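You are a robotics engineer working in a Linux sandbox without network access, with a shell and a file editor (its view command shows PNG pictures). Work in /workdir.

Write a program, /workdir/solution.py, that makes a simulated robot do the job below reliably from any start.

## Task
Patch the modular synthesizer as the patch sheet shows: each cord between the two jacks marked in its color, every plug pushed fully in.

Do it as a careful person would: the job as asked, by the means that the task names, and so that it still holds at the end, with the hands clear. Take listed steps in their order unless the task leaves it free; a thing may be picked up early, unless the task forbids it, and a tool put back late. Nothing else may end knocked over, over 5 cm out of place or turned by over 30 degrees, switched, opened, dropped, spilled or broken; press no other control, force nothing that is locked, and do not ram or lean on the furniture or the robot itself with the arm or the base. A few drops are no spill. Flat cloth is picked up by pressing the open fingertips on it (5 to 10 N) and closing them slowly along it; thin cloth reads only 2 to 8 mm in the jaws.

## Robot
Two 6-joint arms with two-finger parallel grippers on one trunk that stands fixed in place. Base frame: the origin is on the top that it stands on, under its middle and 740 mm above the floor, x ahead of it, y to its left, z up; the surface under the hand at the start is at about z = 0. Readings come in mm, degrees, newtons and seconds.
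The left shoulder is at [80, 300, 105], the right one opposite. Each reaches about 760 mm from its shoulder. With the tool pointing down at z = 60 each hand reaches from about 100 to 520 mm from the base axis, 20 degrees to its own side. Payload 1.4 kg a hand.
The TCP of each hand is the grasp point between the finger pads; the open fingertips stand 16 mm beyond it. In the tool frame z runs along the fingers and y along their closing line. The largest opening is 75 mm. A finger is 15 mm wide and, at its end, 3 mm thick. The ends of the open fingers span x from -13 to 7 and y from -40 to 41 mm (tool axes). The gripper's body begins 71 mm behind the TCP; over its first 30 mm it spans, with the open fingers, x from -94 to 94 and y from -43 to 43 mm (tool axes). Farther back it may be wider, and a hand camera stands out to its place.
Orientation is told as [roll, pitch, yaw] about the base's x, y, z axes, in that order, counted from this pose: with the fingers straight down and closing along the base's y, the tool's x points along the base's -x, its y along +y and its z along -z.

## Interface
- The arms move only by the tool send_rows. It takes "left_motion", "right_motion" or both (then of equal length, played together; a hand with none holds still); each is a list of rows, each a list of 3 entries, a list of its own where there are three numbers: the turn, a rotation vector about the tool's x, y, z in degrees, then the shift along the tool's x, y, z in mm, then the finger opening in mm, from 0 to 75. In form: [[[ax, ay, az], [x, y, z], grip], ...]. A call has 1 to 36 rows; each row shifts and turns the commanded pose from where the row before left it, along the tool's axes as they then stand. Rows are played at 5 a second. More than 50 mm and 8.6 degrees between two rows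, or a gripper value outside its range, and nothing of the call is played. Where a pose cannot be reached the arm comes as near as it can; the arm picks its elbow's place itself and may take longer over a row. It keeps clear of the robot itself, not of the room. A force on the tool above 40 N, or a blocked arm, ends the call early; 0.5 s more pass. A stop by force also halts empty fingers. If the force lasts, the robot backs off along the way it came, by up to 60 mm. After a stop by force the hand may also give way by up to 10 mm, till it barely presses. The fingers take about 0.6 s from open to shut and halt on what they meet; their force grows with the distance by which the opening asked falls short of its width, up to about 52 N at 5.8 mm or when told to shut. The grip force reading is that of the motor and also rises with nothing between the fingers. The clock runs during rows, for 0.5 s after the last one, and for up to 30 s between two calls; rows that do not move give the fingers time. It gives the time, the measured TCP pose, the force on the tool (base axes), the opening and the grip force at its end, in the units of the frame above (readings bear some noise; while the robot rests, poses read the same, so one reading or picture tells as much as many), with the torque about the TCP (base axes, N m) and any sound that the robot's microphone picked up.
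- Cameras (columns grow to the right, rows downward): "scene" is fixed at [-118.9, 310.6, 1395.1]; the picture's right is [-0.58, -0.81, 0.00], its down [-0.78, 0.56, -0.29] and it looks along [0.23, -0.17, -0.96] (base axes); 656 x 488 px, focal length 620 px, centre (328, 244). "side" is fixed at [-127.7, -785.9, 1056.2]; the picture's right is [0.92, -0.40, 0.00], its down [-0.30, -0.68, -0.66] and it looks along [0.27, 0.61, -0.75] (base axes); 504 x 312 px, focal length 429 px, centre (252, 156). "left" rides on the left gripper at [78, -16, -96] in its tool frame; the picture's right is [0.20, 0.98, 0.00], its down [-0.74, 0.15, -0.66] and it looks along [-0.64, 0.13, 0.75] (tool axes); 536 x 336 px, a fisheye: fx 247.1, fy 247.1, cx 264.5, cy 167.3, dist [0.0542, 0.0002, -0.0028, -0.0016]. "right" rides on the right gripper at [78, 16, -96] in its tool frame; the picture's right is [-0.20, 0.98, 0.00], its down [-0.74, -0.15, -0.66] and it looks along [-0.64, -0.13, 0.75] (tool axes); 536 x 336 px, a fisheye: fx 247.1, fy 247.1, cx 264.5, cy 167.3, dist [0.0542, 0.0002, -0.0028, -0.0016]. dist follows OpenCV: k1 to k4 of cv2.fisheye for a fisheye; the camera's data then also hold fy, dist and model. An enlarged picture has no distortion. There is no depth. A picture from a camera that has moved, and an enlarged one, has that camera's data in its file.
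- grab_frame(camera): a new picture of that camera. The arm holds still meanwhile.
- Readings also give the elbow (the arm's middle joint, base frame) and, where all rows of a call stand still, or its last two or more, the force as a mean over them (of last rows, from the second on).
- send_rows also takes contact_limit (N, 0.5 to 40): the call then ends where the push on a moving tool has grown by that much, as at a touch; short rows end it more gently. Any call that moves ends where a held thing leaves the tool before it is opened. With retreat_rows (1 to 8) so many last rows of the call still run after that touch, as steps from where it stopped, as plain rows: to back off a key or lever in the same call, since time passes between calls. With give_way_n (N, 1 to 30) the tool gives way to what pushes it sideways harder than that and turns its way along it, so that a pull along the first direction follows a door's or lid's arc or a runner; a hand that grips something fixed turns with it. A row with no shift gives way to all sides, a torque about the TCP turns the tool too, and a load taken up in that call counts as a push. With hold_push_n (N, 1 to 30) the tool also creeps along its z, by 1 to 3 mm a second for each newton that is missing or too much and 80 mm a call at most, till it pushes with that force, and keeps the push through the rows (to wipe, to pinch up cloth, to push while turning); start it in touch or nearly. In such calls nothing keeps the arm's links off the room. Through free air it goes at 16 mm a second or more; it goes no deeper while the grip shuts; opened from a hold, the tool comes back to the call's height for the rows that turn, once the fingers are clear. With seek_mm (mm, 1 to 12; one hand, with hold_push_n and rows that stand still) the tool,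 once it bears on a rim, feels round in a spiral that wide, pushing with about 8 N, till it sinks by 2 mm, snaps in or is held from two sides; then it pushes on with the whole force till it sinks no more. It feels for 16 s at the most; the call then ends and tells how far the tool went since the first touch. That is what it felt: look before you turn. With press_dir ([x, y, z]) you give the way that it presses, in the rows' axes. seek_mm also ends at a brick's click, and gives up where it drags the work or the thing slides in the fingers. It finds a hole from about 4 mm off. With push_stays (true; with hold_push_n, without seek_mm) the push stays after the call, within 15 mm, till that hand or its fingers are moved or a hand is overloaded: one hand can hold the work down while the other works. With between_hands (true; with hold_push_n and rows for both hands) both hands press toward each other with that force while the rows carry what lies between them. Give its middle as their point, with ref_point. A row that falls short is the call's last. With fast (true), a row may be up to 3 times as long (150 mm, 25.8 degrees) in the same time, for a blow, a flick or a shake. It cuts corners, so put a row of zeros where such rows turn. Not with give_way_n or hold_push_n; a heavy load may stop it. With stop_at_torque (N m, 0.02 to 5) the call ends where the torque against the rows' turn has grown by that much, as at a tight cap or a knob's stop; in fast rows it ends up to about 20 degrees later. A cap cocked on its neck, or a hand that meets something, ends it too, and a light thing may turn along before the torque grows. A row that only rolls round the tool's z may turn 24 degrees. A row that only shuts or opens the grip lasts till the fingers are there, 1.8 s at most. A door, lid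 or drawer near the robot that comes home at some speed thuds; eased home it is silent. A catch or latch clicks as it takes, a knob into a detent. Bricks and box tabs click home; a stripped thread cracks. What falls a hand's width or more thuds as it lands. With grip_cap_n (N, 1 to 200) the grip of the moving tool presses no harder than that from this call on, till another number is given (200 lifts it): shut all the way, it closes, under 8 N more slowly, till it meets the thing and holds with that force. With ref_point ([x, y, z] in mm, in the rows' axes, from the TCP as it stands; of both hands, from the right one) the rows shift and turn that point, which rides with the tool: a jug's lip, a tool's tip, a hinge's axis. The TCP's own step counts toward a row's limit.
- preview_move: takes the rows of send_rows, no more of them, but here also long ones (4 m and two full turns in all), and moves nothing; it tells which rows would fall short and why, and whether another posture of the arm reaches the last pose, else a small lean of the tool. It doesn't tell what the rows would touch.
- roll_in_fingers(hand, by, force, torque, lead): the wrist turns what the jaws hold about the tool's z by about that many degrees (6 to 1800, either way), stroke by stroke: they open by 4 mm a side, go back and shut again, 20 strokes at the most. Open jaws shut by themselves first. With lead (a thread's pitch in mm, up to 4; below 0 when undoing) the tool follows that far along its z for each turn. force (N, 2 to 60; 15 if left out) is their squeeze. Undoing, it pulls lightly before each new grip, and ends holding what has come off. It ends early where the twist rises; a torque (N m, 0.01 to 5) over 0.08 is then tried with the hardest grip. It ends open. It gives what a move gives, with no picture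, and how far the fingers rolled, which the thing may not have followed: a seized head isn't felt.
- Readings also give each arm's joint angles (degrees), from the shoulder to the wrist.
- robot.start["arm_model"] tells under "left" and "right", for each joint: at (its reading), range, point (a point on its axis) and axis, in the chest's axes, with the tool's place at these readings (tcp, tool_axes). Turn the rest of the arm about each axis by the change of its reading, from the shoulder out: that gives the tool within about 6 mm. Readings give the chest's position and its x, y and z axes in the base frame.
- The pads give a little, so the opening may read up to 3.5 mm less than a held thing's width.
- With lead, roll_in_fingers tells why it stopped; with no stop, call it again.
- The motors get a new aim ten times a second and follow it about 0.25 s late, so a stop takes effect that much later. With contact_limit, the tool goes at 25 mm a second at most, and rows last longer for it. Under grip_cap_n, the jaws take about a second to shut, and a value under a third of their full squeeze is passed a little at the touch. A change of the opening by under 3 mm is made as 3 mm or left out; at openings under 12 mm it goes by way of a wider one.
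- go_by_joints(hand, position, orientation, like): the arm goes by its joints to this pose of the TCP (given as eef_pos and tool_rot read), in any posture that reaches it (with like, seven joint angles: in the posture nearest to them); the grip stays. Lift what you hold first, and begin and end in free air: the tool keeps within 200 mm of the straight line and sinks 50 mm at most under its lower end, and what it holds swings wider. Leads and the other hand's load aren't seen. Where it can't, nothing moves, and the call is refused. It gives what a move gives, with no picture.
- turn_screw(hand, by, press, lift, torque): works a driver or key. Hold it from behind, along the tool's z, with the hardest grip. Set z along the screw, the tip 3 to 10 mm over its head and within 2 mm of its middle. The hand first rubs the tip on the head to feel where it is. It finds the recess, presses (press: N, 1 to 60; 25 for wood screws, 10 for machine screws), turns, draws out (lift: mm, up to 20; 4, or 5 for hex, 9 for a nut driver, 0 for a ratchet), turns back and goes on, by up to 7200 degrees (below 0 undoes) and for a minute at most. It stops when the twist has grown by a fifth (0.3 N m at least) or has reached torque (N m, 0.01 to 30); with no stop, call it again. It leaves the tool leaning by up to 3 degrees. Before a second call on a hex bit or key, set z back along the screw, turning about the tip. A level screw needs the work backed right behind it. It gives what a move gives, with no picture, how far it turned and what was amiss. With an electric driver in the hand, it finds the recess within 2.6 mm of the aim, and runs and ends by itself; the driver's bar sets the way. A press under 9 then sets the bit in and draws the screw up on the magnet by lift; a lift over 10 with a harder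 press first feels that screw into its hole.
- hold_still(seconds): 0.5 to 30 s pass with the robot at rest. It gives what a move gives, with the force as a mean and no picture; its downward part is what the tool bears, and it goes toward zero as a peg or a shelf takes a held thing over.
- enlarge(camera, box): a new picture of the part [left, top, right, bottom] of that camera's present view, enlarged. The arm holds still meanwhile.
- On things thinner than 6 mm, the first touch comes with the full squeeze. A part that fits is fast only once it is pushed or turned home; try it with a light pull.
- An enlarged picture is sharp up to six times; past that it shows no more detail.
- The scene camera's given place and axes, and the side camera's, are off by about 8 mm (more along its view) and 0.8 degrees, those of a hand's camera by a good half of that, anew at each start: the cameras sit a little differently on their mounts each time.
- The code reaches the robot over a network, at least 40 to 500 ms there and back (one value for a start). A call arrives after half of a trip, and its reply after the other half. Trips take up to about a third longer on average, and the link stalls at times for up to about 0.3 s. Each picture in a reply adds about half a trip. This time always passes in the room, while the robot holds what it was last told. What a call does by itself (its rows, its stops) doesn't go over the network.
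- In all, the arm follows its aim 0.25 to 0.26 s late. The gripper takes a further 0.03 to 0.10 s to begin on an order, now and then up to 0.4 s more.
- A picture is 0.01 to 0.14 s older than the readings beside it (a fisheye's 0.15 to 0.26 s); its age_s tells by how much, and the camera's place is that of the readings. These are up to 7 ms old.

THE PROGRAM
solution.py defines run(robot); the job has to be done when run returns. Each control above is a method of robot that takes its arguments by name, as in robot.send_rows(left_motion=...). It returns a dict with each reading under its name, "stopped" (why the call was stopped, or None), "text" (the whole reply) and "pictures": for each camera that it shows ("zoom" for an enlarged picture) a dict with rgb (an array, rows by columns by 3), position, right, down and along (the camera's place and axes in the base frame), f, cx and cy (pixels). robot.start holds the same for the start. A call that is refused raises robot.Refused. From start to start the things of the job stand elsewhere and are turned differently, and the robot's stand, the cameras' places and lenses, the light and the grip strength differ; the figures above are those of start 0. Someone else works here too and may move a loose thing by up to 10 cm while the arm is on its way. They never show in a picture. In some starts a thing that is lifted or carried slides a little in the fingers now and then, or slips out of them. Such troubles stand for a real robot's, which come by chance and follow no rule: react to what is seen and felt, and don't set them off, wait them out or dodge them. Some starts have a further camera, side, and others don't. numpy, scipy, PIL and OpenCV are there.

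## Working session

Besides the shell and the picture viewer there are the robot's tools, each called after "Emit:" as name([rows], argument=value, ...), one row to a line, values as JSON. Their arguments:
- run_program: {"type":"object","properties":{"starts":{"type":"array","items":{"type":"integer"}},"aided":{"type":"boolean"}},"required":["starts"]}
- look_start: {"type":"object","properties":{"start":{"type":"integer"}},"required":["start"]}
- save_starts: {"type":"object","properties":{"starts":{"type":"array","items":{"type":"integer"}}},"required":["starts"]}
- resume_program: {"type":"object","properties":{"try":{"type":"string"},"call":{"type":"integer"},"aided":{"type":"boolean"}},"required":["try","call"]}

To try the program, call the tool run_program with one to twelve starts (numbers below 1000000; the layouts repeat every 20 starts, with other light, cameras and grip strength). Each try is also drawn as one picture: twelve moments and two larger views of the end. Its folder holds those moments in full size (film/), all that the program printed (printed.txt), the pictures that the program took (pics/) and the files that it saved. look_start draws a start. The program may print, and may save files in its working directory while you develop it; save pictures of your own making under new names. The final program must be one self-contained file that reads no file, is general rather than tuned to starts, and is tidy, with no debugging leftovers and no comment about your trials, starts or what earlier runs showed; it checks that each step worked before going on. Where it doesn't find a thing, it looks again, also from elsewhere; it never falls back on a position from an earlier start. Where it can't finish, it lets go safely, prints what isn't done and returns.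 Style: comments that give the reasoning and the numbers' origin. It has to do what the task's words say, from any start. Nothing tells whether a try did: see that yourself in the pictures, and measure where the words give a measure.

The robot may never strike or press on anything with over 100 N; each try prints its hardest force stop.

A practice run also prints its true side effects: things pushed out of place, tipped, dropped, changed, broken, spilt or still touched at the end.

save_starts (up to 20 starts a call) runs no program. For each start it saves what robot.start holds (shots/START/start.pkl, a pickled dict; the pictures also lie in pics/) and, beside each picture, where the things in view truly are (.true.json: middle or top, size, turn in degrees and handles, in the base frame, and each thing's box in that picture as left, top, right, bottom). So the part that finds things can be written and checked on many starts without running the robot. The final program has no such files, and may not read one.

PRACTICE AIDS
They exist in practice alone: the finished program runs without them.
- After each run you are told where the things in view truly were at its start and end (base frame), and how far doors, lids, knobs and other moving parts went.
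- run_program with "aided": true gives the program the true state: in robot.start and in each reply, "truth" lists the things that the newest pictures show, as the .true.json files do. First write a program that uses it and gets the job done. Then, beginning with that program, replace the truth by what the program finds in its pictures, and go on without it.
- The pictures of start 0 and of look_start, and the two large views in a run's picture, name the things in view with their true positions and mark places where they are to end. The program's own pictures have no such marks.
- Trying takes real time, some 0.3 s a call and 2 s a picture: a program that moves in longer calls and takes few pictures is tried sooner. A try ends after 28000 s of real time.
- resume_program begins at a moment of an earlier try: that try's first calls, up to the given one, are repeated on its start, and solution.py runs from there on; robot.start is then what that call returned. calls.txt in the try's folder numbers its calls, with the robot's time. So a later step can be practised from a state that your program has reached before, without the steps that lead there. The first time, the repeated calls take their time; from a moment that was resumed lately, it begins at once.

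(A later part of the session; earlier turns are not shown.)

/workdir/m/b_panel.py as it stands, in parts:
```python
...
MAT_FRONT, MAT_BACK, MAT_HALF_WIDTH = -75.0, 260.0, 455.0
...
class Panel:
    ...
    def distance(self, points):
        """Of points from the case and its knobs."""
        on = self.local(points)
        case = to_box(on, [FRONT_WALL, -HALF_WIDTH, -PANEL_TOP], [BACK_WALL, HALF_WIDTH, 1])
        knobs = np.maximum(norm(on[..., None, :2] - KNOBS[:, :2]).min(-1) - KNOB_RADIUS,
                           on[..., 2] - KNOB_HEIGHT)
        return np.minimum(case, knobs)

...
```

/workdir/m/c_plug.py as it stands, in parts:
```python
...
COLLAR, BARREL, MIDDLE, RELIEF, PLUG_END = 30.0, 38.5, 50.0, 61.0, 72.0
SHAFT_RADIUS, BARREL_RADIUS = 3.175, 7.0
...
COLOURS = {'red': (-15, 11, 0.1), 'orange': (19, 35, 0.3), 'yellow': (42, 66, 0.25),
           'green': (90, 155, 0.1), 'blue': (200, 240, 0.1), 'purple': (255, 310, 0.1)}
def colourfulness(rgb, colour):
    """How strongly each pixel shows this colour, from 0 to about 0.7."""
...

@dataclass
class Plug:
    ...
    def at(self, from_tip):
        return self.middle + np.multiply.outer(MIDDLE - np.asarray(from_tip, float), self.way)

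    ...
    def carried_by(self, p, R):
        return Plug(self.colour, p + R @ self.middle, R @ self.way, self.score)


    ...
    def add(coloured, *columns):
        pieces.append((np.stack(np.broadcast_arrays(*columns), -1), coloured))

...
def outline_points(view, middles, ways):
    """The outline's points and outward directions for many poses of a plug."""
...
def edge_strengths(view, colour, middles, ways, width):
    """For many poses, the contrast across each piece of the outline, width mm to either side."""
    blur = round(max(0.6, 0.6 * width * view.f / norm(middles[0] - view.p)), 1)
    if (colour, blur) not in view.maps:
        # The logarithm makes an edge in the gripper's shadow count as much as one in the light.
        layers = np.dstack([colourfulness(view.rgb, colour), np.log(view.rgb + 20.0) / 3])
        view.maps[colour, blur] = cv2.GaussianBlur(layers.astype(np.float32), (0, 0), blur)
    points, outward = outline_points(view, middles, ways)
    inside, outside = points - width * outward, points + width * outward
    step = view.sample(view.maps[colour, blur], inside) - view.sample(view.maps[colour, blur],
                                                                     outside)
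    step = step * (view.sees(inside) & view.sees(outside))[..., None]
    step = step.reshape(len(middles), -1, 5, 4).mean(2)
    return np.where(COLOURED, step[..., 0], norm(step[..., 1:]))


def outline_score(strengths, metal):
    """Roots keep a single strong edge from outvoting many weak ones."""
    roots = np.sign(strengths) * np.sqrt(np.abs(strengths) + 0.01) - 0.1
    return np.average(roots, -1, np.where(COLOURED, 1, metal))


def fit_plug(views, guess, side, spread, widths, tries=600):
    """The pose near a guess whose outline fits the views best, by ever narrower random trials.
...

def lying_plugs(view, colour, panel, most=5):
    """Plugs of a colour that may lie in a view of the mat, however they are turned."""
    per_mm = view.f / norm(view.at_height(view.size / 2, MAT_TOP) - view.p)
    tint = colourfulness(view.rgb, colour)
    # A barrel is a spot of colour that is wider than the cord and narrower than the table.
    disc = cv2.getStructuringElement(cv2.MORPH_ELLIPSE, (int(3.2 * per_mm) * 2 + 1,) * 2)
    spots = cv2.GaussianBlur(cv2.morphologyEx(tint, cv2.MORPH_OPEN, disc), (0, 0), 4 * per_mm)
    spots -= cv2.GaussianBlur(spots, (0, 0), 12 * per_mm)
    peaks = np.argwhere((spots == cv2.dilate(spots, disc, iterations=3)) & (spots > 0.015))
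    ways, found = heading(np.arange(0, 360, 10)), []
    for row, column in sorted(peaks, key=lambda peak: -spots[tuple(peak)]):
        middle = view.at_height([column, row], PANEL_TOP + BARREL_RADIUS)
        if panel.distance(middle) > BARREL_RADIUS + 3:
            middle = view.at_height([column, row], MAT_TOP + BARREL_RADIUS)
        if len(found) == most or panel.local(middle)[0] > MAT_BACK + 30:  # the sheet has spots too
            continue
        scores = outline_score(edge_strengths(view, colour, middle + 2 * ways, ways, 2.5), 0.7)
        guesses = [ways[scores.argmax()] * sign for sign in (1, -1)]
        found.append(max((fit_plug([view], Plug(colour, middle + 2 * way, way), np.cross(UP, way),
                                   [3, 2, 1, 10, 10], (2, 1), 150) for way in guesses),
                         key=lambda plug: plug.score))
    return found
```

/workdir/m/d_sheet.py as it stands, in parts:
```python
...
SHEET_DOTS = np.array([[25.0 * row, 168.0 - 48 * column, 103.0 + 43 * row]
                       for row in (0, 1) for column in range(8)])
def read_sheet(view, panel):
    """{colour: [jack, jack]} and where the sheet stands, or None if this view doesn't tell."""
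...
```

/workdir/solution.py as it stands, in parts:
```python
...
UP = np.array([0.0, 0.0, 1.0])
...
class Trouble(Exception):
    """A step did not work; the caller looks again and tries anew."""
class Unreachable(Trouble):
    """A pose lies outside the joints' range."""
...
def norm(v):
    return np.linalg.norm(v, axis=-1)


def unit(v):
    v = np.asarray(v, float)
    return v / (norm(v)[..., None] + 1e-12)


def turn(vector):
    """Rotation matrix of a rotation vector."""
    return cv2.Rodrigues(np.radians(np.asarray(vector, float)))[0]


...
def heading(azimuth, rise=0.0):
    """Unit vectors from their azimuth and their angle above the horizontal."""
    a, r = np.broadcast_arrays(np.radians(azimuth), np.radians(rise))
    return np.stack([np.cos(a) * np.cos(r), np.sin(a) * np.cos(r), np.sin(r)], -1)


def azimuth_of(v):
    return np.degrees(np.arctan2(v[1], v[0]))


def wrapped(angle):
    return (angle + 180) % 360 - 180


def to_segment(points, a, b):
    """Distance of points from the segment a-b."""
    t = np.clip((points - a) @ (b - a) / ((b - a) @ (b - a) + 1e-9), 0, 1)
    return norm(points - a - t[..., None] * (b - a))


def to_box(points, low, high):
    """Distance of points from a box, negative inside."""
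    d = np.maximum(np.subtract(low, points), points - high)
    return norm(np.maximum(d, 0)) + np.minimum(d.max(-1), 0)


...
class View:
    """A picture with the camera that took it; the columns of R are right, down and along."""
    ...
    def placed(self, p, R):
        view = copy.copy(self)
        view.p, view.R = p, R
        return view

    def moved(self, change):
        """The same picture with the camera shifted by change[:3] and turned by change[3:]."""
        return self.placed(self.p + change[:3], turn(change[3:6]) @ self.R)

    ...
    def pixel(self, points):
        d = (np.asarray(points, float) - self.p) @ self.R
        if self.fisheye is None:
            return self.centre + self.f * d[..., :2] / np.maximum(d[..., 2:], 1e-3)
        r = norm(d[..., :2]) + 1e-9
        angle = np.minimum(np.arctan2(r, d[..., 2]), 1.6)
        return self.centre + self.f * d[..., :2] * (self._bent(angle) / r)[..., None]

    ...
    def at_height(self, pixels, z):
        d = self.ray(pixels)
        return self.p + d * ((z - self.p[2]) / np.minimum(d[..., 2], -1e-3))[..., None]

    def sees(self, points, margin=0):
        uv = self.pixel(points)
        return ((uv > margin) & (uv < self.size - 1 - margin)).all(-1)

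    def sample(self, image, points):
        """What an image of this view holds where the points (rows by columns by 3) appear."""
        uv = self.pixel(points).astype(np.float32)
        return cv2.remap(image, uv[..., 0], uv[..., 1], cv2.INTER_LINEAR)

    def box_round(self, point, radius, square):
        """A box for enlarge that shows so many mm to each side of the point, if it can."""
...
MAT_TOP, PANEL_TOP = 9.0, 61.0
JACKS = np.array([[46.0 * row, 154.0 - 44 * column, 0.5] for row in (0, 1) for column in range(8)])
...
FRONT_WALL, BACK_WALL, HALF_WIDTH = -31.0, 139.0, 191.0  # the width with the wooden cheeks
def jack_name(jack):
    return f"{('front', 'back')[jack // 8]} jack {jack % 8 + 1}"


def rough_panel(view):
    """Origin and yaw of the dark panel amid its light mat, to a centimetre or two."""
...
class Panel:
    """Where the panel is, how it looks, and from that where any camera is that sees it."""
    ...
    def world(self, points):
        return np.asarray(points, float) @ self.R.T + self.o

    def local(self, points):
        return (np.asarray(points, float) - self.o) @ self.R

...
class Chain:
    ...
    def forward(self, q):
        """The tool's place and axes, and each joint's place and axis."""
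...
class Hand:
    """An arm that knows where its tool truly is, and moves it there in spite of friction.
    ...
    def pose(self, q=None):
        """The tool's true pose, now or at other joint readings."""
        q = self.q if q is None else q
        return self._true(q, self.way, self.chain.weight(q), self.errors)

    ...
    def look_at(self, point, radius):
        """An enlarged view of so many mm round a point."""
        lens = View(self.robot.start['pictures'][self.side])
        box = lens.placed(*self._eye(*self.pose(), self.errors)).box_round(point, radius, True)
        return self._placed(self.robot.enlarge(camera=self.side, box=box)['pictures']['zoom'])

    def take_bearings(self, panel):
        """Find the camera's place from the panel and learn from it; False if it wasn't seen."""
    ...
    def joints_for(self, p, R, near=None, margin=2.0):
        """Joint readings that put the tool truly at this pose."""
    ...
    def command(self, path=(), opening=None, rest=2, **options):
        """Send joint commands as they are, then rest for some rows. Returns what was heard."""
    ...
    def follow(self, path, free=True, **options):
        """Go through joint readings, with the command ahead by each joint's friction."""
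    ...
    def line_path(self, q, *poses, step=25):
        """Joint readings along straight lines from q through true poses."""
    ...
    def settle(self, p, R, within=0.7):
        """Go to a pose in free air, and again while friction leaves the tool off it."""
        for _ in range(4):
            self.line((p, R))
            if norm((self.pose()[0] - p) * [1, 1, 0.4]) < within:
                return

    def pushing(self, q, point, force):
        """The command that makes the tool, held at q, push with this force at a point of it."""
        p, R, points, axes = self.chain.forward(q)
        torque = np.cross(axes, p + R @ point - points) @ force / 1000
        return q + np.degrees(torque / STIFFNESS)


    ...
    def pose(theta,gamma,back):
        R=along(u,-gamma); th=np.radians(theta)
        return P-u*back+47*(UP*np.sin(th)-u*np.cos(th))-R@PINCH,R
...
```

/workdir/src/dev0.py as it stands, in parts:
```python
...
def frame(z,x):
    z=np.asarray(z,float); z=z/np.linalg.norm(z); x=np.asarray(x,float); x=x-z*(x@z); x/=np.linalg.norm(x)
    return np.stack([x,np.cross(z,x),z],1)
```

```bash
cd /workdir; python3 - <<'E'
s=open('m/c_plug.py').read()
old=s[s.index("def lying_plugs"):]
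new='''def is_seen(view, plug):
    """Whether a fitted plug is real: its outline fits, and its barrel is coloured all over."""
    side = unit(np.cross(plug.way, plug.middle - view.p))
    barrel = plug.at(np.linspace(BARREL + 5, RELIEF - 4, 7))[:, None] + \\
        np.outer(np.linspace(-4.5, 4.5, 5), side)
    low, high = np.percentile(view.sample(tint_of(view, plug.colour), barrel), [25, 90])
    return plug.score > 0.17 and low > 0.45 * high > 0.03 and view.sees(plug.at([12, 62])).all()


def lying_plugs(view, colour, panel):
    """Plugs of a colour that lie in a view of the mat, however they are turned."""
    per_mm = view.f / norm(view.at_height(view.size / 2, MAT_TOP) - view.p)
    # A barrel is a spot of colour that is wider than the cord and narrower than the table.
    disc = cv2.getStructuringElement(cv2.MORPH_ELLIPSE, (int(3.5 * per_mm) * 2 + 1,) * 2)
    spots = cv2.morphologyEx(tint_of(view, colour), cv2.MORPH_OPEN, disc)
    spots = cv2.GaussianBlur(spots, (0, 0), 4 * per_mm)
    spots -= cv2.GaussianBlur(spots, (0, 0), 12 * per_mm)
    peaks = np.argwhere((spots == cv2.dilate(spots, disc, iterations=3)) & (spots > 0.015))
    places = []
    for row, column in sorted(peaks, key=lambda peak: -spots[tuple(peak)]):
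        middle = view.at_height([column, row], PANEL_TOP + BARREL_RADIUS)
        if panel.distance(middle) > BARREL_RADIUS + 3:
            middle = view.at_height([column, row], MAT_TOP + BARREL_RADIUS)
        if panel.local(middle)[0] < MAT_BACK + 30:  # the sheet has coloured spots too
            places.append(middle)
    ways, found = heading(np.arange(0, 360, 10)), []
    for middle in places[:5]:
        scores = outline_score(edge_strengths(view, colour, middle + 2 * ways, ways, 2.5), 0.7)
        fits = [fit_plug([view], Plug(colour, middle + 2 * way, way), np.cross(UP, way),
                         [3, 2, 1, 10, 10], (2, 1), 150)
                for way in (ways[scores.argmax()], -ways[scores.argmax()])]
        found.append(max(fits, key=lambda plug: plug.score))
    return [plug for plug in found if is_seen(view, plug)]


def standing_height(view, colour, hole):
    """How far a plug that stands in a jack is from fully in, or None if none is seen there."""
    heights = np.arange(-2, 26, 0.5)
    middles = hole + np.outer(MIDDLE - COLLAR + heights, UP)
    scores = outline_score(edge_strengths(view, colour, middles, np.tile(-UP, (len(heights), 1)),
                                          1.0), 0.0)
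    return heights[scores.argmax()] if scores.max() > 0.15 else None


'''
s=s.replace(old,new)
s=s.replace('''@dataclass''','''def tint_of(view, colour):
    if colour not in view.maps:
        view.maps[colour] = colourfulness(view.rgb, colour)
    return view.maps[colour]


@dataclass''').replace("np.dstack([colourfulness(view.rgb, colour),","np.dstack([tint_of(view, colour),")
open('m/c_plug.py','w').write(s)
s=open('m/d_sheet.py').read(); open('m/d_sheet.py','w').write(s.replace("colourfulness(view.rgb, colour)","tint_of(view, colour)"))
E
cat > m/f_plan.py <<'E'
# --------------------------------------------------------------------------------- the planning

PINCH = np.array([-3.0, 0, 9])  # where in the tool the pads hold a barrel that lies on the mat
UPRIGHT = 67.0  # the angle from the tool's x to a plug that has been swung upright
SWING_LEAN = 90 - UPRIGHT  # so the tool leans this much while it holds a plug vertical
PARKED = np.array([-105.0, 10, 80, 75, 90, 0])  # outward, out of the fixed camera's way
LOOSE_CORD = 265.0  # farther than this from its other end, a cord's end drags that along
FINGER_SHAPE = [  # z in the tool, the two edges' x, thickness
    (16, -6, 5, 3), (4, -17, 7, 5), (-10, -30, 9, 7), (-28, -50, 10, 13), (-46, -94, 10, 19)]


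def tool_axes(azimuth, lean, roll=0.0):
    """The tool with its x (camera side) toward the azimuth, the fingers leaning that way."""
    x, z = heading(azimuth, lean), heading(azimuth, lean - 90)
    return turn(roll * heading(azimuth)) @ np.stack([x, np.cross(z, x), z], 1)


def angle_in_fingers(held):
    return np.degrees(np.arctan2(held.way[2], held.way[0]))


def gripper_points(hand, opening):
    """Points all over the fingers, the gripper's body and the camera, in the tool's frame."""
    fingers = [[x, side * (opening / 2 + thick), z] for z, back, front, thick in FINGER_SHAPE
               for x in np.linspace(back, front, 4) for side in (-1, 1)]
    body = list(itertools.product((-96, -43, 10), (-43, 43), (-65, -100)))
    camera = hand.mount_p + [13, 0, -15] + 12 * np.array(list(itertools.product((-1, 1), repeat=3)))
    return np.vstack([fingers, body, camera])


def shortfall(value, wanted):
    return max(wanted - value, 0.0)


@dataclass
class Choice:
    """One way to do a step: the poses that have to be reached, the first being the working one."""
    cost: float
    poses: list
    opening: float = 2 * BARREL_RADIUS


class Planner:
    """Chooses how a hand takes, swings, inserts or lays down a plug among the things there are."""

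    def __init__(self, panel, hands, sheet):
        self.panel, self.hands, self.sheet = panel, hands, sheet
        self.standing = {}  # jack: colour
        self.loose, self.views = [], []

    def floor_under(self, points):
        on = self.panel.local(points)
        on_mat = to_box(on[..., :2], [MAT_FRONT, -MAT_HALF_WIDTH], [MAT_BACK, MAT_HALF_WIDTH]) < 0
        return MAT_TOP * on_mat

    def clearance(self, points):
        """The least distance of points from the synthesizer, its plugs and the sheet."""
        gaps = [self.panel.distance(points)]
        for jack in self.standing:
            foot = self.panel.world(JACKS[jack])
            gaps.append(to_segment(points, foot, foot + (PLUG_END - COLLAR) * UP) - BARREL_RADIUS)
        along, up = unit(self.sheet[0] - self.sheet[7]), unit(self.sheet[8] - self.sheet[0])
        on_sheet = (points - self.sheet[:8].mean(0)) @ np.array([along, up, np.cross(along, up)]).T
        gaps.append(to_box(on_sheet, [-220, -130, -5], [220, 210, 5]))
        return np.min(gaps)

    def own_clearance(self, hand, q, opening):
        """The gripper's distance from its own upper arm, the arms' feet and the mast."""
        p, R, joints, _ = hand.chain.forward(q)
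        points = p + gripper_points(hand, opening) @ R.T
        gaps = [to_segment(points, joints[1], joints[2]) - 35,
                to_segment(points, 0 * UP, 900 * UP) - 40]
        for foot in (other.chain.points[0] * [1, 1, 0] for other in self.hands):
            gaps.append(to_segment(points, foot, foot + 105 * UP) - 50)
        return np.min(gaps)

    def cheapest(self, hand, choices):
        """The best choice within reach; being near a joint's end or the robot itself costs."""
        best, foot = None, hand.chain.points[0]
        for choice in sorted(choices, key=lambda c: c.cost):
            if best and choice.cost >= best.cost:
                break
            p, R = choice.poses[0]
            twist = wrapped(azimuth_of(-R[:, 0]) - azimuth_of(p - foot))
            wrist = p + R @ [-46, 0, -165]
            if abs(twist) > 150 or norm(wrist - hand.chain.points[1]) > 600:
                continue  # plainly out of reach
            try:
                joints = [hand.joints_for(p, R, margin=3)]
                joints += [hand.joints_for(*pose, joints[0], 3) for pose in choice.poses[1:]]
            except Unreachable:
                continue
            gap = min(self.own_clearance(hand, q, choice.opening) for q in joints)
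            choice.cost += shortfall(min(map(hand.room, joints)), 10) + 0.5 * shortfall(gap, 40)
            if gap > 15 and (best is None or choice.cost < best.cost):
                best = choice
        return best

    def _grip_at(self, hand, plug, R, opening, others):
        """The choice of having the pads on this plug's barrel; None if they hit something."""
        p = plug.middle - R @ PINCH
        points = p + gripper_points(hand, opening) @ R.T
        on_panel = self.panel.distance(plug.middle - 7 * UP) < 4 and plug.middle[2] > PANEL_TOP
        floor = PANEL_TOP + 1 if on_panel else self.floor_under(plug.middle)
        lift = max(floor - points[:8, 2].min(), 0)
        p, points = p + lift * UP, points + lift * UP
        gap = min(self.clearance(points[points[:, 2] > floor + 6]),
                  points[32:, 2].min() - floor - 10)
        if gap < 0 or lift > 5:
            return None
        nudge = min([to_segment(points, *other.at([0, PLUG_END])).min() for other in others
                     if norm(other.middle - plug.middle) > 10], default=99) - BARREL_RADIUS
        cost = 2 * shortfall(gap, 8) + shortfall(nudge, 5) + max(lift - 1, 0) + (30 - opening) / 2
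        return Choice(cost, [(p, R), (p + 25 * UP, R)], opening)

    def grasp(self, hand, plug, backward=False):
        """How to take a plug: camera side toward its tip, or toward its cord if backward."""
        steep = abs(plug.way[2]) > 0.9  # then it can be taken from any side
        azimuths = range(0, 360, 20) if steep else [azimuth_of(plug.way) + 180 * backward]
        liked = -SWING_LEAN if steep else 0 if backward else 12
        choices = []
        for azimuth, lean, roll, opening in itertools.product(
                azimuths, (12, 6, 0, -8, -16, -25), (0,) if steep else (0, -8, 8, -18, 18, -30, 30),
                (30, 23)):
            R = tool_axes(azimuth, lean, roll)
            R = turn(np.degrees(np.cross(R[:, 1], -plug.way * (R[:, 1] @ plug.way)))) @ R
            choice = self._grip_at(hand, plug, R, opening, self.loose)
            if choice:
                choice.cost += 0.3 * abs(lean - liked) + 0.2 * abs(roll)
                choices.append(choice)
        return self.cheapest(hand, choices)

    def swing(self, hand, held, other_end):
        """Where to swing a plug upright: poses along the arc, then one to see it against the mat.

        The tip goes down behind the back wall and stays there while the hand comes up over it.
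        """
        start = angle_in_fingers(held)
        lean = max(SWING_LEAN, 35 - start)
        reach = norm((held.at(0) - PINCH)[::2])
        choices = []
        for y, slant in itertools.product(range(-160, 161, 20), (0, -12, 12, -24, 24)):
            azimuth = azimuth_of(-self.panel.R[:, 0]) + slant
            tip = self.panel.world([BACK_WALL + SHAFT_RADIUS, y, -16])
            poses = []
            for angle, tilt in zip(np.linspace(start + lean, 90, 3),
                                   np.linspace(lean, SWING_LEAN, 3)):
                R = tool_axes(azimuth, -tilt)
                poses.append((tip - reach * heading(azimuth, -angle) - R @ PINCH, R))
            poses.append((poses[-1][0] - 12 * heading(azimuth) + 40 * UP, R))
            points = poses[0][0] + gripper_points(hand, 14) @ poses[0][1].T
            # Cords arch about 50 mm over their plugs, and the camera should stay out of them.
            arches = [norm(points[-8:].mean(0) - self.panel.world(JACKS[jack] + [25, 0, 70]))
                      for jack in self.standing]
            cost = (0.15 * abs(slant) + 0.1 * shortfall(min(arches, default=99), 90)
                    + 0.15 * max(norm((tip - other_end)[:2]) - 190, 0))
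            if self.clearance(points) > 3:
                choices.append(Choice(cost, poses))
        return self.cheapest(hand, choices)

    def insertion(self, hand, held, jack):
        """How to hold a plug vertical over a jack: poses with the tip at its mouth, in and over."""
        hole, choices = self.panel.world(JACKS[jack]), []
        for slant in range(-90, 91, 10):
            R = tool_axes(azimuth_of(-self.panel.R[:, 0]) + slant, angle_in_fingers(held) - 90)
            R = turn(np.degrees(np.cross(R @ held.way, -UP))) @ R
            poses = [(hole + height * UP - R @ held.at(0), R) for height in (0, -COLLAR, 18)]
            gap = self.clearance(poses[1][0] + gripper_points(hand, 26) @ R.T)
            if gap > 1:
                choices.append(Choice(0.08 * abs(slant) + shortfall(gap, 8), poses))
        return self.cheapest(hand, choices)

    def whole_cost(self, hand, plug, jack, other_end):
        """Of one hand taking this plug all the way into this jack; infinite if it can't."""
        upright, lying = (Plug(plug.colour, PINCH, heading(0, a)) for a in (UPRIGHT, 10))
        cost = 0.0
        for step in (lambda: self.grasp(hand, plug), lambda: self.insertion(hand, upright, jack),
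                     lambda: self.swing(hand, lying, other_end)):
            choice = step()
            if choice is None:
                return np.inf
            cost += choice.cost
        return cost

    def laying(self, hand, held, spot):
        """How to lay a held plug down as the spot shows, as nearly level as the tool allows."""
        angle = angle_in_fingers(held)
        backward = abs(angle) > 90
        lean = np.clip(wrapped(angle + 180 * backward), -25, 20)
        choices = []
        for ease, roll in itertools.product((0, 10), (0, -8, 8, -18, 18)):
            R = tool_axes(azimuth_of(spot.way) + 180 * backward, lean - ease, roll)
            droop = max(-(R @ held.way)[2] * MIDDLE + SHAFT_RADIUS - BARREL_RADIUS, 0)
            place = Plug(spot.colour, spot.middle + droop * UP, spot.way)
            choice = self._grip_at(hand, place, R, 26, [])
            if choice:
                choice.cost += 0.2 * abs(roll) + 0.3 * ease
                choices.append(choice)
        return self.cheapest(hand, choices)

    def spots(self, plug, near):
        """Free places on the mat for a plug, those near a point and clear of cords first."""
        places = [(x, side * y) for x in (10, 60, 110) for y in range(238, 420, 20)
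                  for side in (-1, 1)] + [(FRONT_WALL - 33, y) for y in range(-240, 241, 40)]
        others = [other for other in self.loose if norm(other.middle - plug.middle) > 1]
        cords = [np.max([tint_of(view, c) for c in COLOURS if c != plug.colour], 0)
                 for view in self.views]
        found = []
        for (x, y), slant in itertools.product(places, range(-120, 121, 30)):
            spot = Plug(plug.colour, self.panel.world([x, y, MAT_TOP + BARREL_RADIUS - PANEL_TOP]),
                        self.panel.R @ heading(180 + slant))
            line = spot.at(np.arange(0, PLUG_END + 25, 3))
            gap = min([to_segment(line, *other.at([0, PLUG_END])).min() for other in others],
                      default=99)
            if gap < 27 or self.panel.distance(line).min() < 22 or \
                    not self.floor_under(line[:24]).all():
                continue
            covered = max(((view.sample(image, line[None]) > 0.15) & view.sees(line)).sum()
                          for view, image in zip(self.views, cords))
            found.append((norm((spot.middle - near)[:2]) + 0.4 * abs(slant) + 15 * covered, spot))
        return [spot for _, spot in sorted(found, key=lambda pair: pair[0])]


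E
cat > m/g_job.py <<'E'
# -------------------------------------------------------------------------------------- the job

LIGHT_GRIP, FULL_GRIP = 6, 200  # a plug turns between the pads under the light one
FREE_HEIGHT = 190.0  # empty fingertips pass over the cords' arches
CARRY_HEIGHT = 120.0  # a carried plug passes over the standing ones, and hardly pulls on its cord
FINE = (3, 1.5, 0.8, 0.4, 0.25)  # edge widths for fitting a plug in a hand's enlarged picture


class Job:
    def __init__(self, robot):
        self.robot = robot
        self.hands = [Hand(robot, side) for side in ('left', 'right')]
        self.scene = View(robot.start['pictures']['scene'])
        self.panel = self.plan = None
        self.patch = {}  # colour: its two jacks
        self.seated = set()  # jacks
        self.held = None  # the plug in the fingers, in the tool's frame
        self.staged = set()  # colours whose second plug has been brought nearer

    # ---- getting about

    def lifted(self, hand, p, R, height, near=None):
        """Joints for this pose raised to a height, the fingers tipped outward if need be."""
        p = p + shortfall(p[2], height) * UP
        across = unit(np.cross(p - hand.chain.points[0], UP))
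        for tip in range(0, 70, 6):
            try:
                return hand.joints_for(p, turn(tip * across) @ R, near, 3)
            except Unreachable:
                pass
        raise Unreachable('no way up')

    def travel_height(self, R):
        if self.held is None:
            return FREE_HEIGHT + 16
        return CARRY_HEIGHT + max(-(R @ self.held.at(0))[2], 16)

    def rise(self, hand):
        p, R = hand.pose()
        if p[2] < self.travel_height(R) - 5:
            top = self.lifted(hand, p, R, self.travel_height(R), hand.q)
            hand.follow(self.straight(hand, hand.q, top), free=False)

    @staticmethod
    def straight(hand, start, end):
        try:
            return hand.line_path(start, hand.pose(end))
        except Unreachable:
            return list(np.linspace(start, end, 7)[1:])

    def travel(self, hand, p, R, **options):
        """Straight up, across above everything, and straight down to a pose."""
        for other in self.hands:
            if other is not hand:
                self.park(other)
        goal = hand.joints_for(p, R)
        self.rise(hand)
        hand.swing(self.lifted(hand, p, R, self.travel_height(R), goal), rest=1, **options)
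        hand.follow(self.straight(hand, hand.q, goal))

    def park(self, hand):
        if np.abs(hand.q - PARKED).max() > 5:
            self.rise(hand)
            hand.swing(np.r_[hand.q[0], PARKED[1:5], hand.q[5] / 2], PARKED)

    # ---- looking

    def scene_at(self, point, radius):
        box = self.scene.box_round(point, radius, False)
        view = View(self.robot.enlarge(camera='scene', box=box)['pictures']['zoom'])
        return view.moved(self.panel.camera_error) if self.panel else view

    def find_panel(self):
        for radius in (130, 160, 200):
            self.scene = View(self.robot.grab_frame(camera='scene')['pictures']['scene'])
            origin, yaw = rough_panel(self.scene)
            views = [self.scene_at(origin + turn(yaw * UP) @ [50, y, 0], radius) for y in (95, -95)]
            try:
                return Panel(views, origin, yaw)
            except Trouble:
                continue
        raise Trouble('the synthesizer was not found')

    def calibrate(self, hand):
        """Look at the panel from unlike postures until the arm's errors are known."""
        foot = hand.chain.points[0]
        nearest = np.clip(self.panel.local(foot)[1], -70, 70)
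        for x, y, twist, lean in ((70, 0, 0, 12), (60, 50, -35, 20), (70, -50, 35, 20),
                                  (60, 0, 0, 40), (90, 30, -60, 10), (50, -30, 20, 30),
                                  (40, 60, 20, 35), (40, -60, -20, 35), (20, 0, -20, 45)):
            p = self.panel.world([x, nearest + y, 90])
            azimuth = 180 + 0.7 * azimuth_of(p - foot) + twist
            choice = self.plan.cheapest(hand, [Choice(more, [(p, tool_axes(azimuth, -lean - more))])
                                               for more in (0, 10, 20, 30)])
            if choice and len(hand.sightings) < 6:
                q = hand.joints_for(*choice.poses[0])
                if hand.sightings:
                    hand.swing(q)
                else:
                    self.travel(hand, *choice.poses[0], opening=30)
                hand.take_bearings(self.panel)
        if len(hand.sightings) < 3:
            raise Trouble(f'the {hand.side} camera did not find the panel')

    def sheet_views(self):
        """Views of the sheet: the fixed camera's, then a hand's from several places."""
        middle = self.panel.world([370, 0, 60])
        yield self.scene_at(middle, 260)
        hand = min(self.hands, key=lambda h: norm(h.chain.points[0] - middle))
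        for x, y, z, lean in ((110, 0, 170, 60), (60, 80, 200, 65), (60, -80, 200, 65),
                              (0, 0, 160, 70)):
            try:
                self.travel(hand, self.panel.world([x, y, z]), self.panel.R @ tool_axes(180, -lean))
            except Unreachable:
                continue
            yield hand.look_at(middle, 280)

    def hole(self, jack):
        return self.panel.world(JACKS[jack])

    def open_jacks(self, colour):
        return [jack for jack in self.patch[colour] if jack not in self.seated]

    def gather(self, views, colour):
        """The best sightings of a colour's loose plugs, one for each that is left."""
        plugs = []
        for view in views:
            # A standing plug is a coloured spot too.
            taken = [view.pixel(self.hole(jack) + 22 * UP) for jack in self.plan.standing
                     if self.plan.standing[jack] == colour]
            plugs += [plug for plug in lying_plugs(view, colour, self.panel) if all(
                norm(view.pixel(plug.middle) - uv) > 20 * view.f / norm(plug.middle - view.p)
                for uv in taken)]
        kept = []
        for plug in sorted(plugs, key=lambda plug: -plug.score):
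            if all(norm(plug.middle - other.middle) > 12 for other in kept):
                kept.append(plug)
        return kept[:len(self.open_jacks(colour))]

    def survey(self):
        """Find the loose plugs with the fixed camera."""
        for hand in self.hands:
            self.park(hand)
        self.plan.views = [self.scene_at(self.panel.world([80, y, -45]), 240)
                           for y in (390, 130, -130, -390)]
        self.plan.loose = [plug for colour in self.patch if self.open_jacks(colour)
                           for plug in self.gather(self.plan.views, colour)]

    def measure_held(self, hand, views, spread):
        """Fit the plug in the fingers to views that are placed in the tool's frame."""
        plug = fit_plug(views, self.held, np.array([0, 1.0, 0]), spread, FINE)
        if not 10 < hand.width < 17 or not is_seen(views[-1], plug):
            raise Trouble(f'the {plug.colour} plug is not in the fingers as it should be')
        self.held = plug

    def look_at_held(self, hand):
        p, R = hand.pose()
        view = hand.look_at(p + R @ self.held.at(34), 42)
        return view.placed((view.p - p) @ R, R.T @ view.R)

    # ---- handling a plug

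    def pick(self, hand, plug, backward=False):
        """Take a loose plug by its barrel with the light grip, and lift it a little."""
        def planned():
            choice = self.plan.grasp(hand, plug, backward)
            if choice is None:
                raise Trouble(f'the {plug.colour} plug cannot be taken where it lies')
            return choice

        # Two views from either side tell whether it lies flat or leans on something.
        choice, side, views = planned(), unit(np.cross(UP, plug.way)), []
        p, R = choice.poses[0]
        height = max(p[2] + 50, PANEL_TOP + 35)
        for shift in (25, -25):
            q = self.lifted(hand, p + shift * side, R, height)
            if views:
                hand.swing(q)
            else:
                self.travel(hand, *hand.pose(q), opening=choice.opening)
            views.append(hand.look_at(plug.at(40), 62))
        plug = fit_plug(views, plug, side, [6, 6, 8, 10, 15], (4, 2.5, 1.5, 0.8))
        if not any(is_seen(view, plug) for view in views):
            raise Trouble(f'the {plug.colour} plug is no longer where it was')
        choice = planned()
        p, R = choice.poses[0]
        hand.line((p + [0, 0, height - p[2]] - 25 * UP, R), (p + 22 * UP, R),
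                  opening=choice.opening)
        view = hand.look_at(plug.at(38), 48)
        seen = fit_plug([view], plug, side, [3, 3, 1.5, 3, 3], FINE[:4])
        if not is_seen(view, seen):
            raise Trouble(f'the {plug.colour} plug is no longer where it was')
        p = p + (seen.middle - plug.middle) * [1, 1, 0.5]
        hand.settle(p + 12 * UP, R, 1.2)
        hand.line((p - 1.5 * UP, R), step=7, free=False)
        hand.command(opening=0, rest=7, grip_cap_n=LIGHT_GRIP)
        self.held = Plug(plug.colour, PINCH, unit(seen.way @ R * [1, 0, 1]))
        hand.line((p + 25 * UP, R), free=False)
        self.measure_held(hand, [self.look_at_held(hand)], [3, 1, 1.5, 1.5, 3])

    def swing_upright(self, hand, other_end):
        """Turn the plug between the pads against the back wall, grip it hard and measure it."""
        choice = self.plan.swing(hand, self.held, other_end)
        if choice is None:
            raise Trouble('the back wall is out of reach')
        (p, R), *arc, _ = choice.poses
        toward = unit(R[:, 0] * [1, 1, 0])
        self.travel(hand, p - 12 * toward, R)
        hand.settle(p - 8 * toward, R, 1.5)
        p, R = arc[-1]
        hand.line(*[(P + 4 * toward, Q) for P, Q in choice.poses[:3]], step=6, free=False)
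        # The soft wrist trails by about a centimetre; go on until the hand is truly over the tip.
        beyond = 4.0
        for _ in range(3):
            short = (p - hand.pose()[0]) @ toward
            if short < 1.5:
                break
            beyond += short + 1
            hand.line((p + beyond * toward, R), step=6, free=False)
        hand.line((p - 12 * toward, R), free=False)
        hand.command(rest=4, grip_cap_n=FULL_GRIP)
        self.held = Plug(self.held.colour, PINCH + [0, 0, 2], heading(0, UPRIGHT - 3))
        views = []
        for height in (20, 38):
            hand.line((p - 12 * toward + height * UP, R))
            views.append(self.look_at_held(hand))
        self.measure_held(hand, views, [4, 1.2, 2.5, 2, 10])

    def insert(self, hand, jack):
        """Set the upright plug into a jack and push it home."""
        choice = self.plan.insertion(hand, self.held, jack)
        if choice is None:
            raise Trouble(f'{jack_name(jack)} is out of reach')
        p, R = choice.poses[0]
        self.travel(hand, p + 16 * UP, R)
        hand.take_bearings(self.panel)
        ahead, aside = unit(R[:, 0] * [1, 1, 0]), R[:, 1]
        # The camera judges least well how far the tip is from it, so try that way first.
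        for shift in (0, 2.5 * ahead, -2.5 * ahead, 2.5 * aside, -2.5 * aside, 5 * ahead,
                      -5 * ahead):
            hand.settle(p + shift + 4 * UP, R)
            hand.line((p + shift - 15 * UP, R), step=5, free=False)
            if hand.pose()[0][2] < p[2] - 7:
                return self.push_home(hand, jack)
            hand.line((p + shift + 6 * UP, R), free=False)
        raise Trouble(f'the plug did not enter {jack_name(jack)}')

    def push_home(self, hand, jack):
        """Push straight down until the plug snaps in, and let go of it.

        A command that merely lies below the plug would bend the soft wrist and jam the shaft,
        so each joint is given the very torque of a vertical push.
        """
        tip, colour = self.held.at(0), self.held.colour
        for forces in ((3, 6, 9), (9, 13, 17, 21, 24, 27), (27, 29, 31, 33)):
            heard = hand.command([hand.pushing(hand.q, tip, -force * UP) for force in forces])
            if 'snap' in heard:
                hand.command([hand.pushing(hand.q, tip, -24 * UP)])
                break
        hand.command(np.linspace(hand.aim_q, hand.q, 4)[1:])
        self.plan.standing[jack] = colour
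        self.let_go(hand, 26, 40)
        hand.take_bearings(self.panel)
        height = standing_height(hand.look_at(self.hole(jack) + 20 * UP, 40), colour,
                                 self.hole(jack))
        if height is None and 'snap' in heard or height is not None and height < 2.5:
            self.seated.add(jack)

    def let_go(self, hand, opening, up):
        hand.command(opening=opening, rest=4, grip_cap_n=FULL_GRIP)
        self.held = None
        p, R = hand.pose()
        hand.follow(self.straight(hand, hand.q, self.lifted(hand, p, R, p[2] + up, hand.q)),
                    free=False)

    def lay_down(self, hand, spot):
        choice = self.plan.laying(hand, self.held, spot)
        if choice is None:
            raise Trouble('no place to lay the plug')
        p, R = choice.poses[0]
        self.travel(hand, p + 20 * UP, R)
        hand.settle(p + 10 * UP, R, 2)
        hand.line((p, R), step=5, free=False)
        self.let_go(hand, 26, 30)

    def bring(self, plug, jack, other_end, gain=-np.inf):
        """Lay a plug where a hand can take it to its jack, nearer to other_end by gain."""
        grasps = [(choice.cost + 20 * backward, hand, backward) for hand in self.hands
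                  for backward in (False, True)
                  for choice in [self.plan.grasp(hand, plug, backward)] if choice]
        for spot in self.plan.spots(plug, other_end)[:150]:
            if norm(plug.middle - other_end) - norm(spot.middle - other_end) < gain:
                continue
            for _, hand, backward in sorted(grasps, key=lambda grasp: grasp[0]):
                held = Plug(plug.colour, PINCH, heading(180 * backward, 0 if backward else 8))
                if self.plan.laying(hand, held, spot) and any(
                        self.plan.whole_cost(h, spot, jack, other_end) < 45 for h in self.hands):
                    self.pick(hand, plug, backward)
                    hand.command(rest=3, grip_cap_n=FULL_GRIP)
                    self.lay_down(hand, spot)
                    return True
        return False

    def advance(self, colour):
        """Do the next thing that this cord needs."""
        plugs = [plug for plug in self.plan.loose if plug.colour == colour]
        if not plugs:
            raise Trouble(f'no loose {colour} plug was found')
        # The nearer jack comes first, and gets the farther plug: so the other is not dragged.
        jacks = sorted(self.open_jacks(colour), key=lambda j: norm(self.hole(j) - plugs[0].middle))
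        hole = self.hole(jacks[0])
        plugs.sort(key=lambda plug: -norm(plug.middle - hole))
        if len(plugs) == 2 and colour not in self.staged and \
                norm(plugs[1].middle - hole) > LOOSE_CORD:
            self.staged.add(colour)
            if self.bring(plugs[1], jacks[1], hole, 40):
                return
        for plug in plugs:
            ends = [other.at(PLUG_END) for other in plugs if other is not plug] + \
                [self.hole(jack) for jack in self.patch[colour] if jack in self.seated] + [hole]
            costs = [self.plan.whole_cost(hand, plug, jacks[0], ends[0]) for hand in self.hands]
            if np.isfinite(min(costs)):
                hand = self.hands[np.argmin(costs)]
                self.pick(hand, plug)
                self.swing_upright(hand, ends[0])
                return self.insert(hand, jacks[0])
            if self.bring(plug, jacks[0], hole if len(jacks) == 2 else ends[0]):
                return
        raise Trouble(f'the {colour} plug cannot be reached')

    def recover(self):
        """After trouble: lay down what is still held, and get the fingers open and clear."""
        for hand in self.hands:
            if self.held is not None and hand.opening == 0 and hand.width > 5:
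                for spot in self.plan.spots(self.held, hand.pose()[0]):
                    if self.plan.laying(hand, self.held, spot):
                        self.lay_down(hand, spot)
                        break
            if hand.opening == 0:
                self.let_go(hand, 26, 25)
        self.held = None

    def next_colour(self):
        """A cord that is half done; else the one nearest, so that none is drawn over another."""
        def rank(colour):
            plugs = [plug.middle for plug in self.plan.loose if plug.colour == colour]
            return len(self.open_jacks(colour)), min(map(self.panel.distance, plugs), default=999)
        return min((colour for colour in self.patch if self.open_jacks(colour)), key=rank)

    def prepare(self):
        for hand in self.hands:
            hand.swing(hand.q + [0, 0, -12, -8, 0, 0], PARKED)
        self.panel = self.find_panel()
        self.plan = Planner(self.panel, self.hands, self.panel.world(SHEET_DOTS + [350, 0, -61]))
        for hand in self.hands:
            self.calibrate(hand)
        for hand in self.hands:
            self.park(hand)
        reading = next(filter(None, (read_sheet(v, self.panel) for v in self.sheet_views())), None)
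        if reading is None:
            raise Trouble('the patch sheet could not be read')
        self.patch, self.plan.sheet = reading

    def work(self):
        self.prepare()
        for _ in range(26):
            if not any(map(self.open_jacks, self.patch)):
                break
            try:
                self.survey()
                self.advance(self.next_colour())
            except Trouble as trouble:
                print(f'Trying again: {trouble}.')
                self.recover()
        for hand in self.hands:
            self.park(hand)


def run(robot):
    Job(robot).work()
E
cat > dbg.py <<'E'

# ---------------- development only
import pickle,time,os,functools
np.set_printoptions(precision=1,suppress=True,linewidth=200)
LOGF=open('log.txt','w'); J={}; T0=time.time()
def log(*a):
    j=J.get('job'); t=max(h.reply['time'] for h in j.hands) if j else 0
    print('%4.0f'%t,*a,file=LOGF,flush=True)
def fp(p,loc=True):
    pan=J['job'].panel; m=pan.local(p.middle) if loc else p.middle; w=p.way@pan.R if loc else p.way
    return '%s%s az%.0f r%.0f s%.2f'%(p.colour[0],m.round().astype(int) if loc else m,azimuth_of(w)%360,np.degrees(np.arcsin(w[2])),p.score)
N=[0]
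def save(tag,im):
    N[0]+=1; cv2.imwrite('d%03d_%s.jpg'%(N[0],tag),im[...,::-1],[1,85]); return N[0]
def draw(v,ps):
    im=v.rgb.copy()
    for p in ps:
        for u in v.pixel(outline_points(v,p.middle[None],p.way[None])[0])[0]: cv2.circle(im,tuple(int(x*16) for x in np.clip(u,-99,999)),24 if len(ps)==1 else 10,(255,0,255),-1,cv2.LINE_AA,4)
    return im
def wrap(cls,name,pre=None,post=None):
    f=getattr(cls,name) if cls else globals()[name]
    def g(*a,**k):
        if pre: pre(*a,**k)
        r=f(*a,**k)
        if post: post(r,*a,**k)
        return r
    setattr(cls,name,g) if cls else globals().__setitem__(name,g)
def hs(h): return '%s p%s f%s w%.1f'%(h.side[0],J['job'].panel.local(h.pose()[0]),h.force,h.width)
wrap(Job,'__init__',post=lambda r,s,robot:J.update(job=s))
wrap(Job,'calibrate',post=lambda r,s,h:log('cal',h.side,len(h.sightings),s.panel.o))
def _sv(r,s):
    n=save('survey',np.vstack([np.hstack([draw(v,s.plan.loose) for v in s.plan.views[k:k+2]]) for k in(0,2)]))
    c=s.next_colour(); log('SURVEY',n,len(s.plan.loose),'of',12-len(s.seated),*[fp(p) for p in s.plan.loose if p.colour==c],'real %.0f'%(time.time()-T0))
wrap(Job,'survey',post=_sv)
def _fit(r,views,guess,side,spread,widths,tries=600,**k):
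    if tries>200:
        n=save('fit',np.hstack([draw(v,[r]) for v in views])); tool=norm(guess.middle)<40
        log('     fit',n,fp(r,not tool),'seen',[int(is_seen(v,r)) for v in views])
wrap(None,'fit_plug',post=_fit)
wrap(Job,'pick',pre=lambda s,h,p,b=False:log(' pick',h.side,fp(p),b),post=lambda r,s,h,p,b=False:log(' picked',hs(h)))
wrap(Job,'swing_upright',post=lambda r,s,h,e:log(' swung',hs(h),'az %.0f'%(azimuth_of(h.pose()[1][:,0])%360)))
wrap(Job,'insert',pre=lambda s,h,j:log(' insert',j))
wrap(Job,'lay_down',pre=lambda s,h,p:log(' lay',h.side,fp(p)))
wrap(Job,'push_home',pre=lambda s,h,j:log('   push',hs(h),'az %.0f'%(azimuth_of(h.pose()[1][:,0])%360),'tip',s.panel.local(s.held.carried_by(*h.pose()).at(0))-JACKS[j]),post=lambda r,s,h,j:log('   seated' if j in s.seated else '   NOT SEATED',j))
wrap(None,'standing_height',post=lambda r,v,c,h:log('   height',r,save('stand',v.rgb)))
wrap(Hand,'command',post=lambda r,s,*a,**k:r and log('   heard',r,hs(s)))
wrap(Hand,'take_bearings',post=lambda r,s,p:r or log('   no bearings'))
wrap(Hand,'settle',post=lambda r,s,p,R,w=0.7:w==0.7 and log('   settle',s.pose()[0]-p))
_print=print
def print(*a,**k):
    _print(*a,**k)
    if 'file' not in k: log('!!',*a)
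def _end(r,s):
    save('end',s.scene_at(s.panel.world([70,0,0]),230).rgb); _print('seated',len(s.seated),'real %.0f'%(time.time()-T0))
wrap(Job,'work',post=_end)
E
cat > build.sh <<'E'
#!/bin/sh
cd /workdir
if [ "$1" = final ]; then cat m/*.py > solution.py; else cat m/*.py dbg.py > solution.py; fi
python3 -c "compile(open('solution.py').read(),'s','exec')"
E
chmod +x build.sh; ./build.sh
```

```text
(no output)
```

Emit:
run_program(starts=[0])

```text
start 0: the program crashed; ended at 17 s after 13 calls; force stops 0; side effects: none; picture: runs/014_start0/film.png
truly, at the start (base frame, mm): red patch cord middle [389.0, -239.0, 12.0]; red patch plug middle [259.0, -228.0, 16.0], turned -86.0 degrees; red patch plug middle [262.0, -268.0, 16.0], turned -86.0 degrees; yellow patch cord middle [348.0, 330.0, 12.0]; yellow patch plug middle [218.0, 341.0, 16.0], turned -86.0 degrees; yellow patch plug middle [221.0, 301.0, 16.0], turned -86.0 degrees; blue patch cord middle [336.0, 490.0, 12.0]; blue patch plug middle [207.0, 500.0, 16.0], turned -86.0 degrees; blue patch plug middle [210.0, 461.0, 16.0], turned -86.0 degrees; green patch cord middle [342.0, 410.0, 12.0]; green patch plug middle [213.0, 421.0, 16.0], turned -86.0 degrees; green patch plug middle [215.0, 381.0, 16.0], turned -86.0 degrees; orange patch cord middle [394.0, -318.0, 12.0]; orange patch plug middle [265.0, -308.0, 16.0], turned -86.0 degrees; orange patch plug middle [268.0, -347.0, 16.0], turned -86.0 degrees; purple patch cord middle [383.0, -159.0, 12.0]
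truly, at the end (base frame, mm): red patch cord middle [389.0, -239.0, 12.0]; red patch plug middle [259.0, -228.0, 16.0], turned -86.0 degrees; red patch plug middle [262.0, -268.0, 16.0], turned -86.0 degrees; yellow patch cord middle [348.0, 330.0, 12.0]; yellow patch plug middle [218.0, 341.0, 16.0], turned -86.0 degrees; yellow patch plug middle [221.0, 301.0, 16.0], turned -86.0 degrees; blue patch cord middle [336.0, 490.0, 12.0]; blue patch plug middle [207.0, 500.0, 16.0], turned -86.0 degrees; blue patch plug middle [210.0, 461.0, 16.0], turned -86.0 degrees; green patch cord middle [342.0, 410.0, 12.0]; green patch plug middle [213.0, 421.0, 16.0], turned -86.0 degrees; green patch plug middle [215.0, 381.0, 16.0], turned -86.0 degrees; orange patch cord middle [394.0, -318.0, 12.0]; orange patch plug middle [265.0, -308.0, 16.0], turned -86.0 degrees; orange patch plug middle [268.0, -347.0, 16.0], turned -86.0 degrees; purple patch cord middle [383.0, -159.0, 12.0]
Traceback (most recent call last):
  File "solution.py", line 1418, in run
    Job(robot).work()
    ~~~~~~~~~~~~~~~^^
  File "solution.py", line 1442, in g
    r=f(*a,**k)
  File "solution.py", line 1403, in work
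    self.prepare()
    ~~~~~~~~~~~~^^
  File "solution.py", line 1391, in prepare
    self.panel = self.find_panel()
                 ~~~~~~~~~~~~~~~^^
  File "solution.py", line 1120, in find_panel
    raise Trouble('the synthesizer was not found')
<run_path>.Trouble: the synthesizer was not found
```

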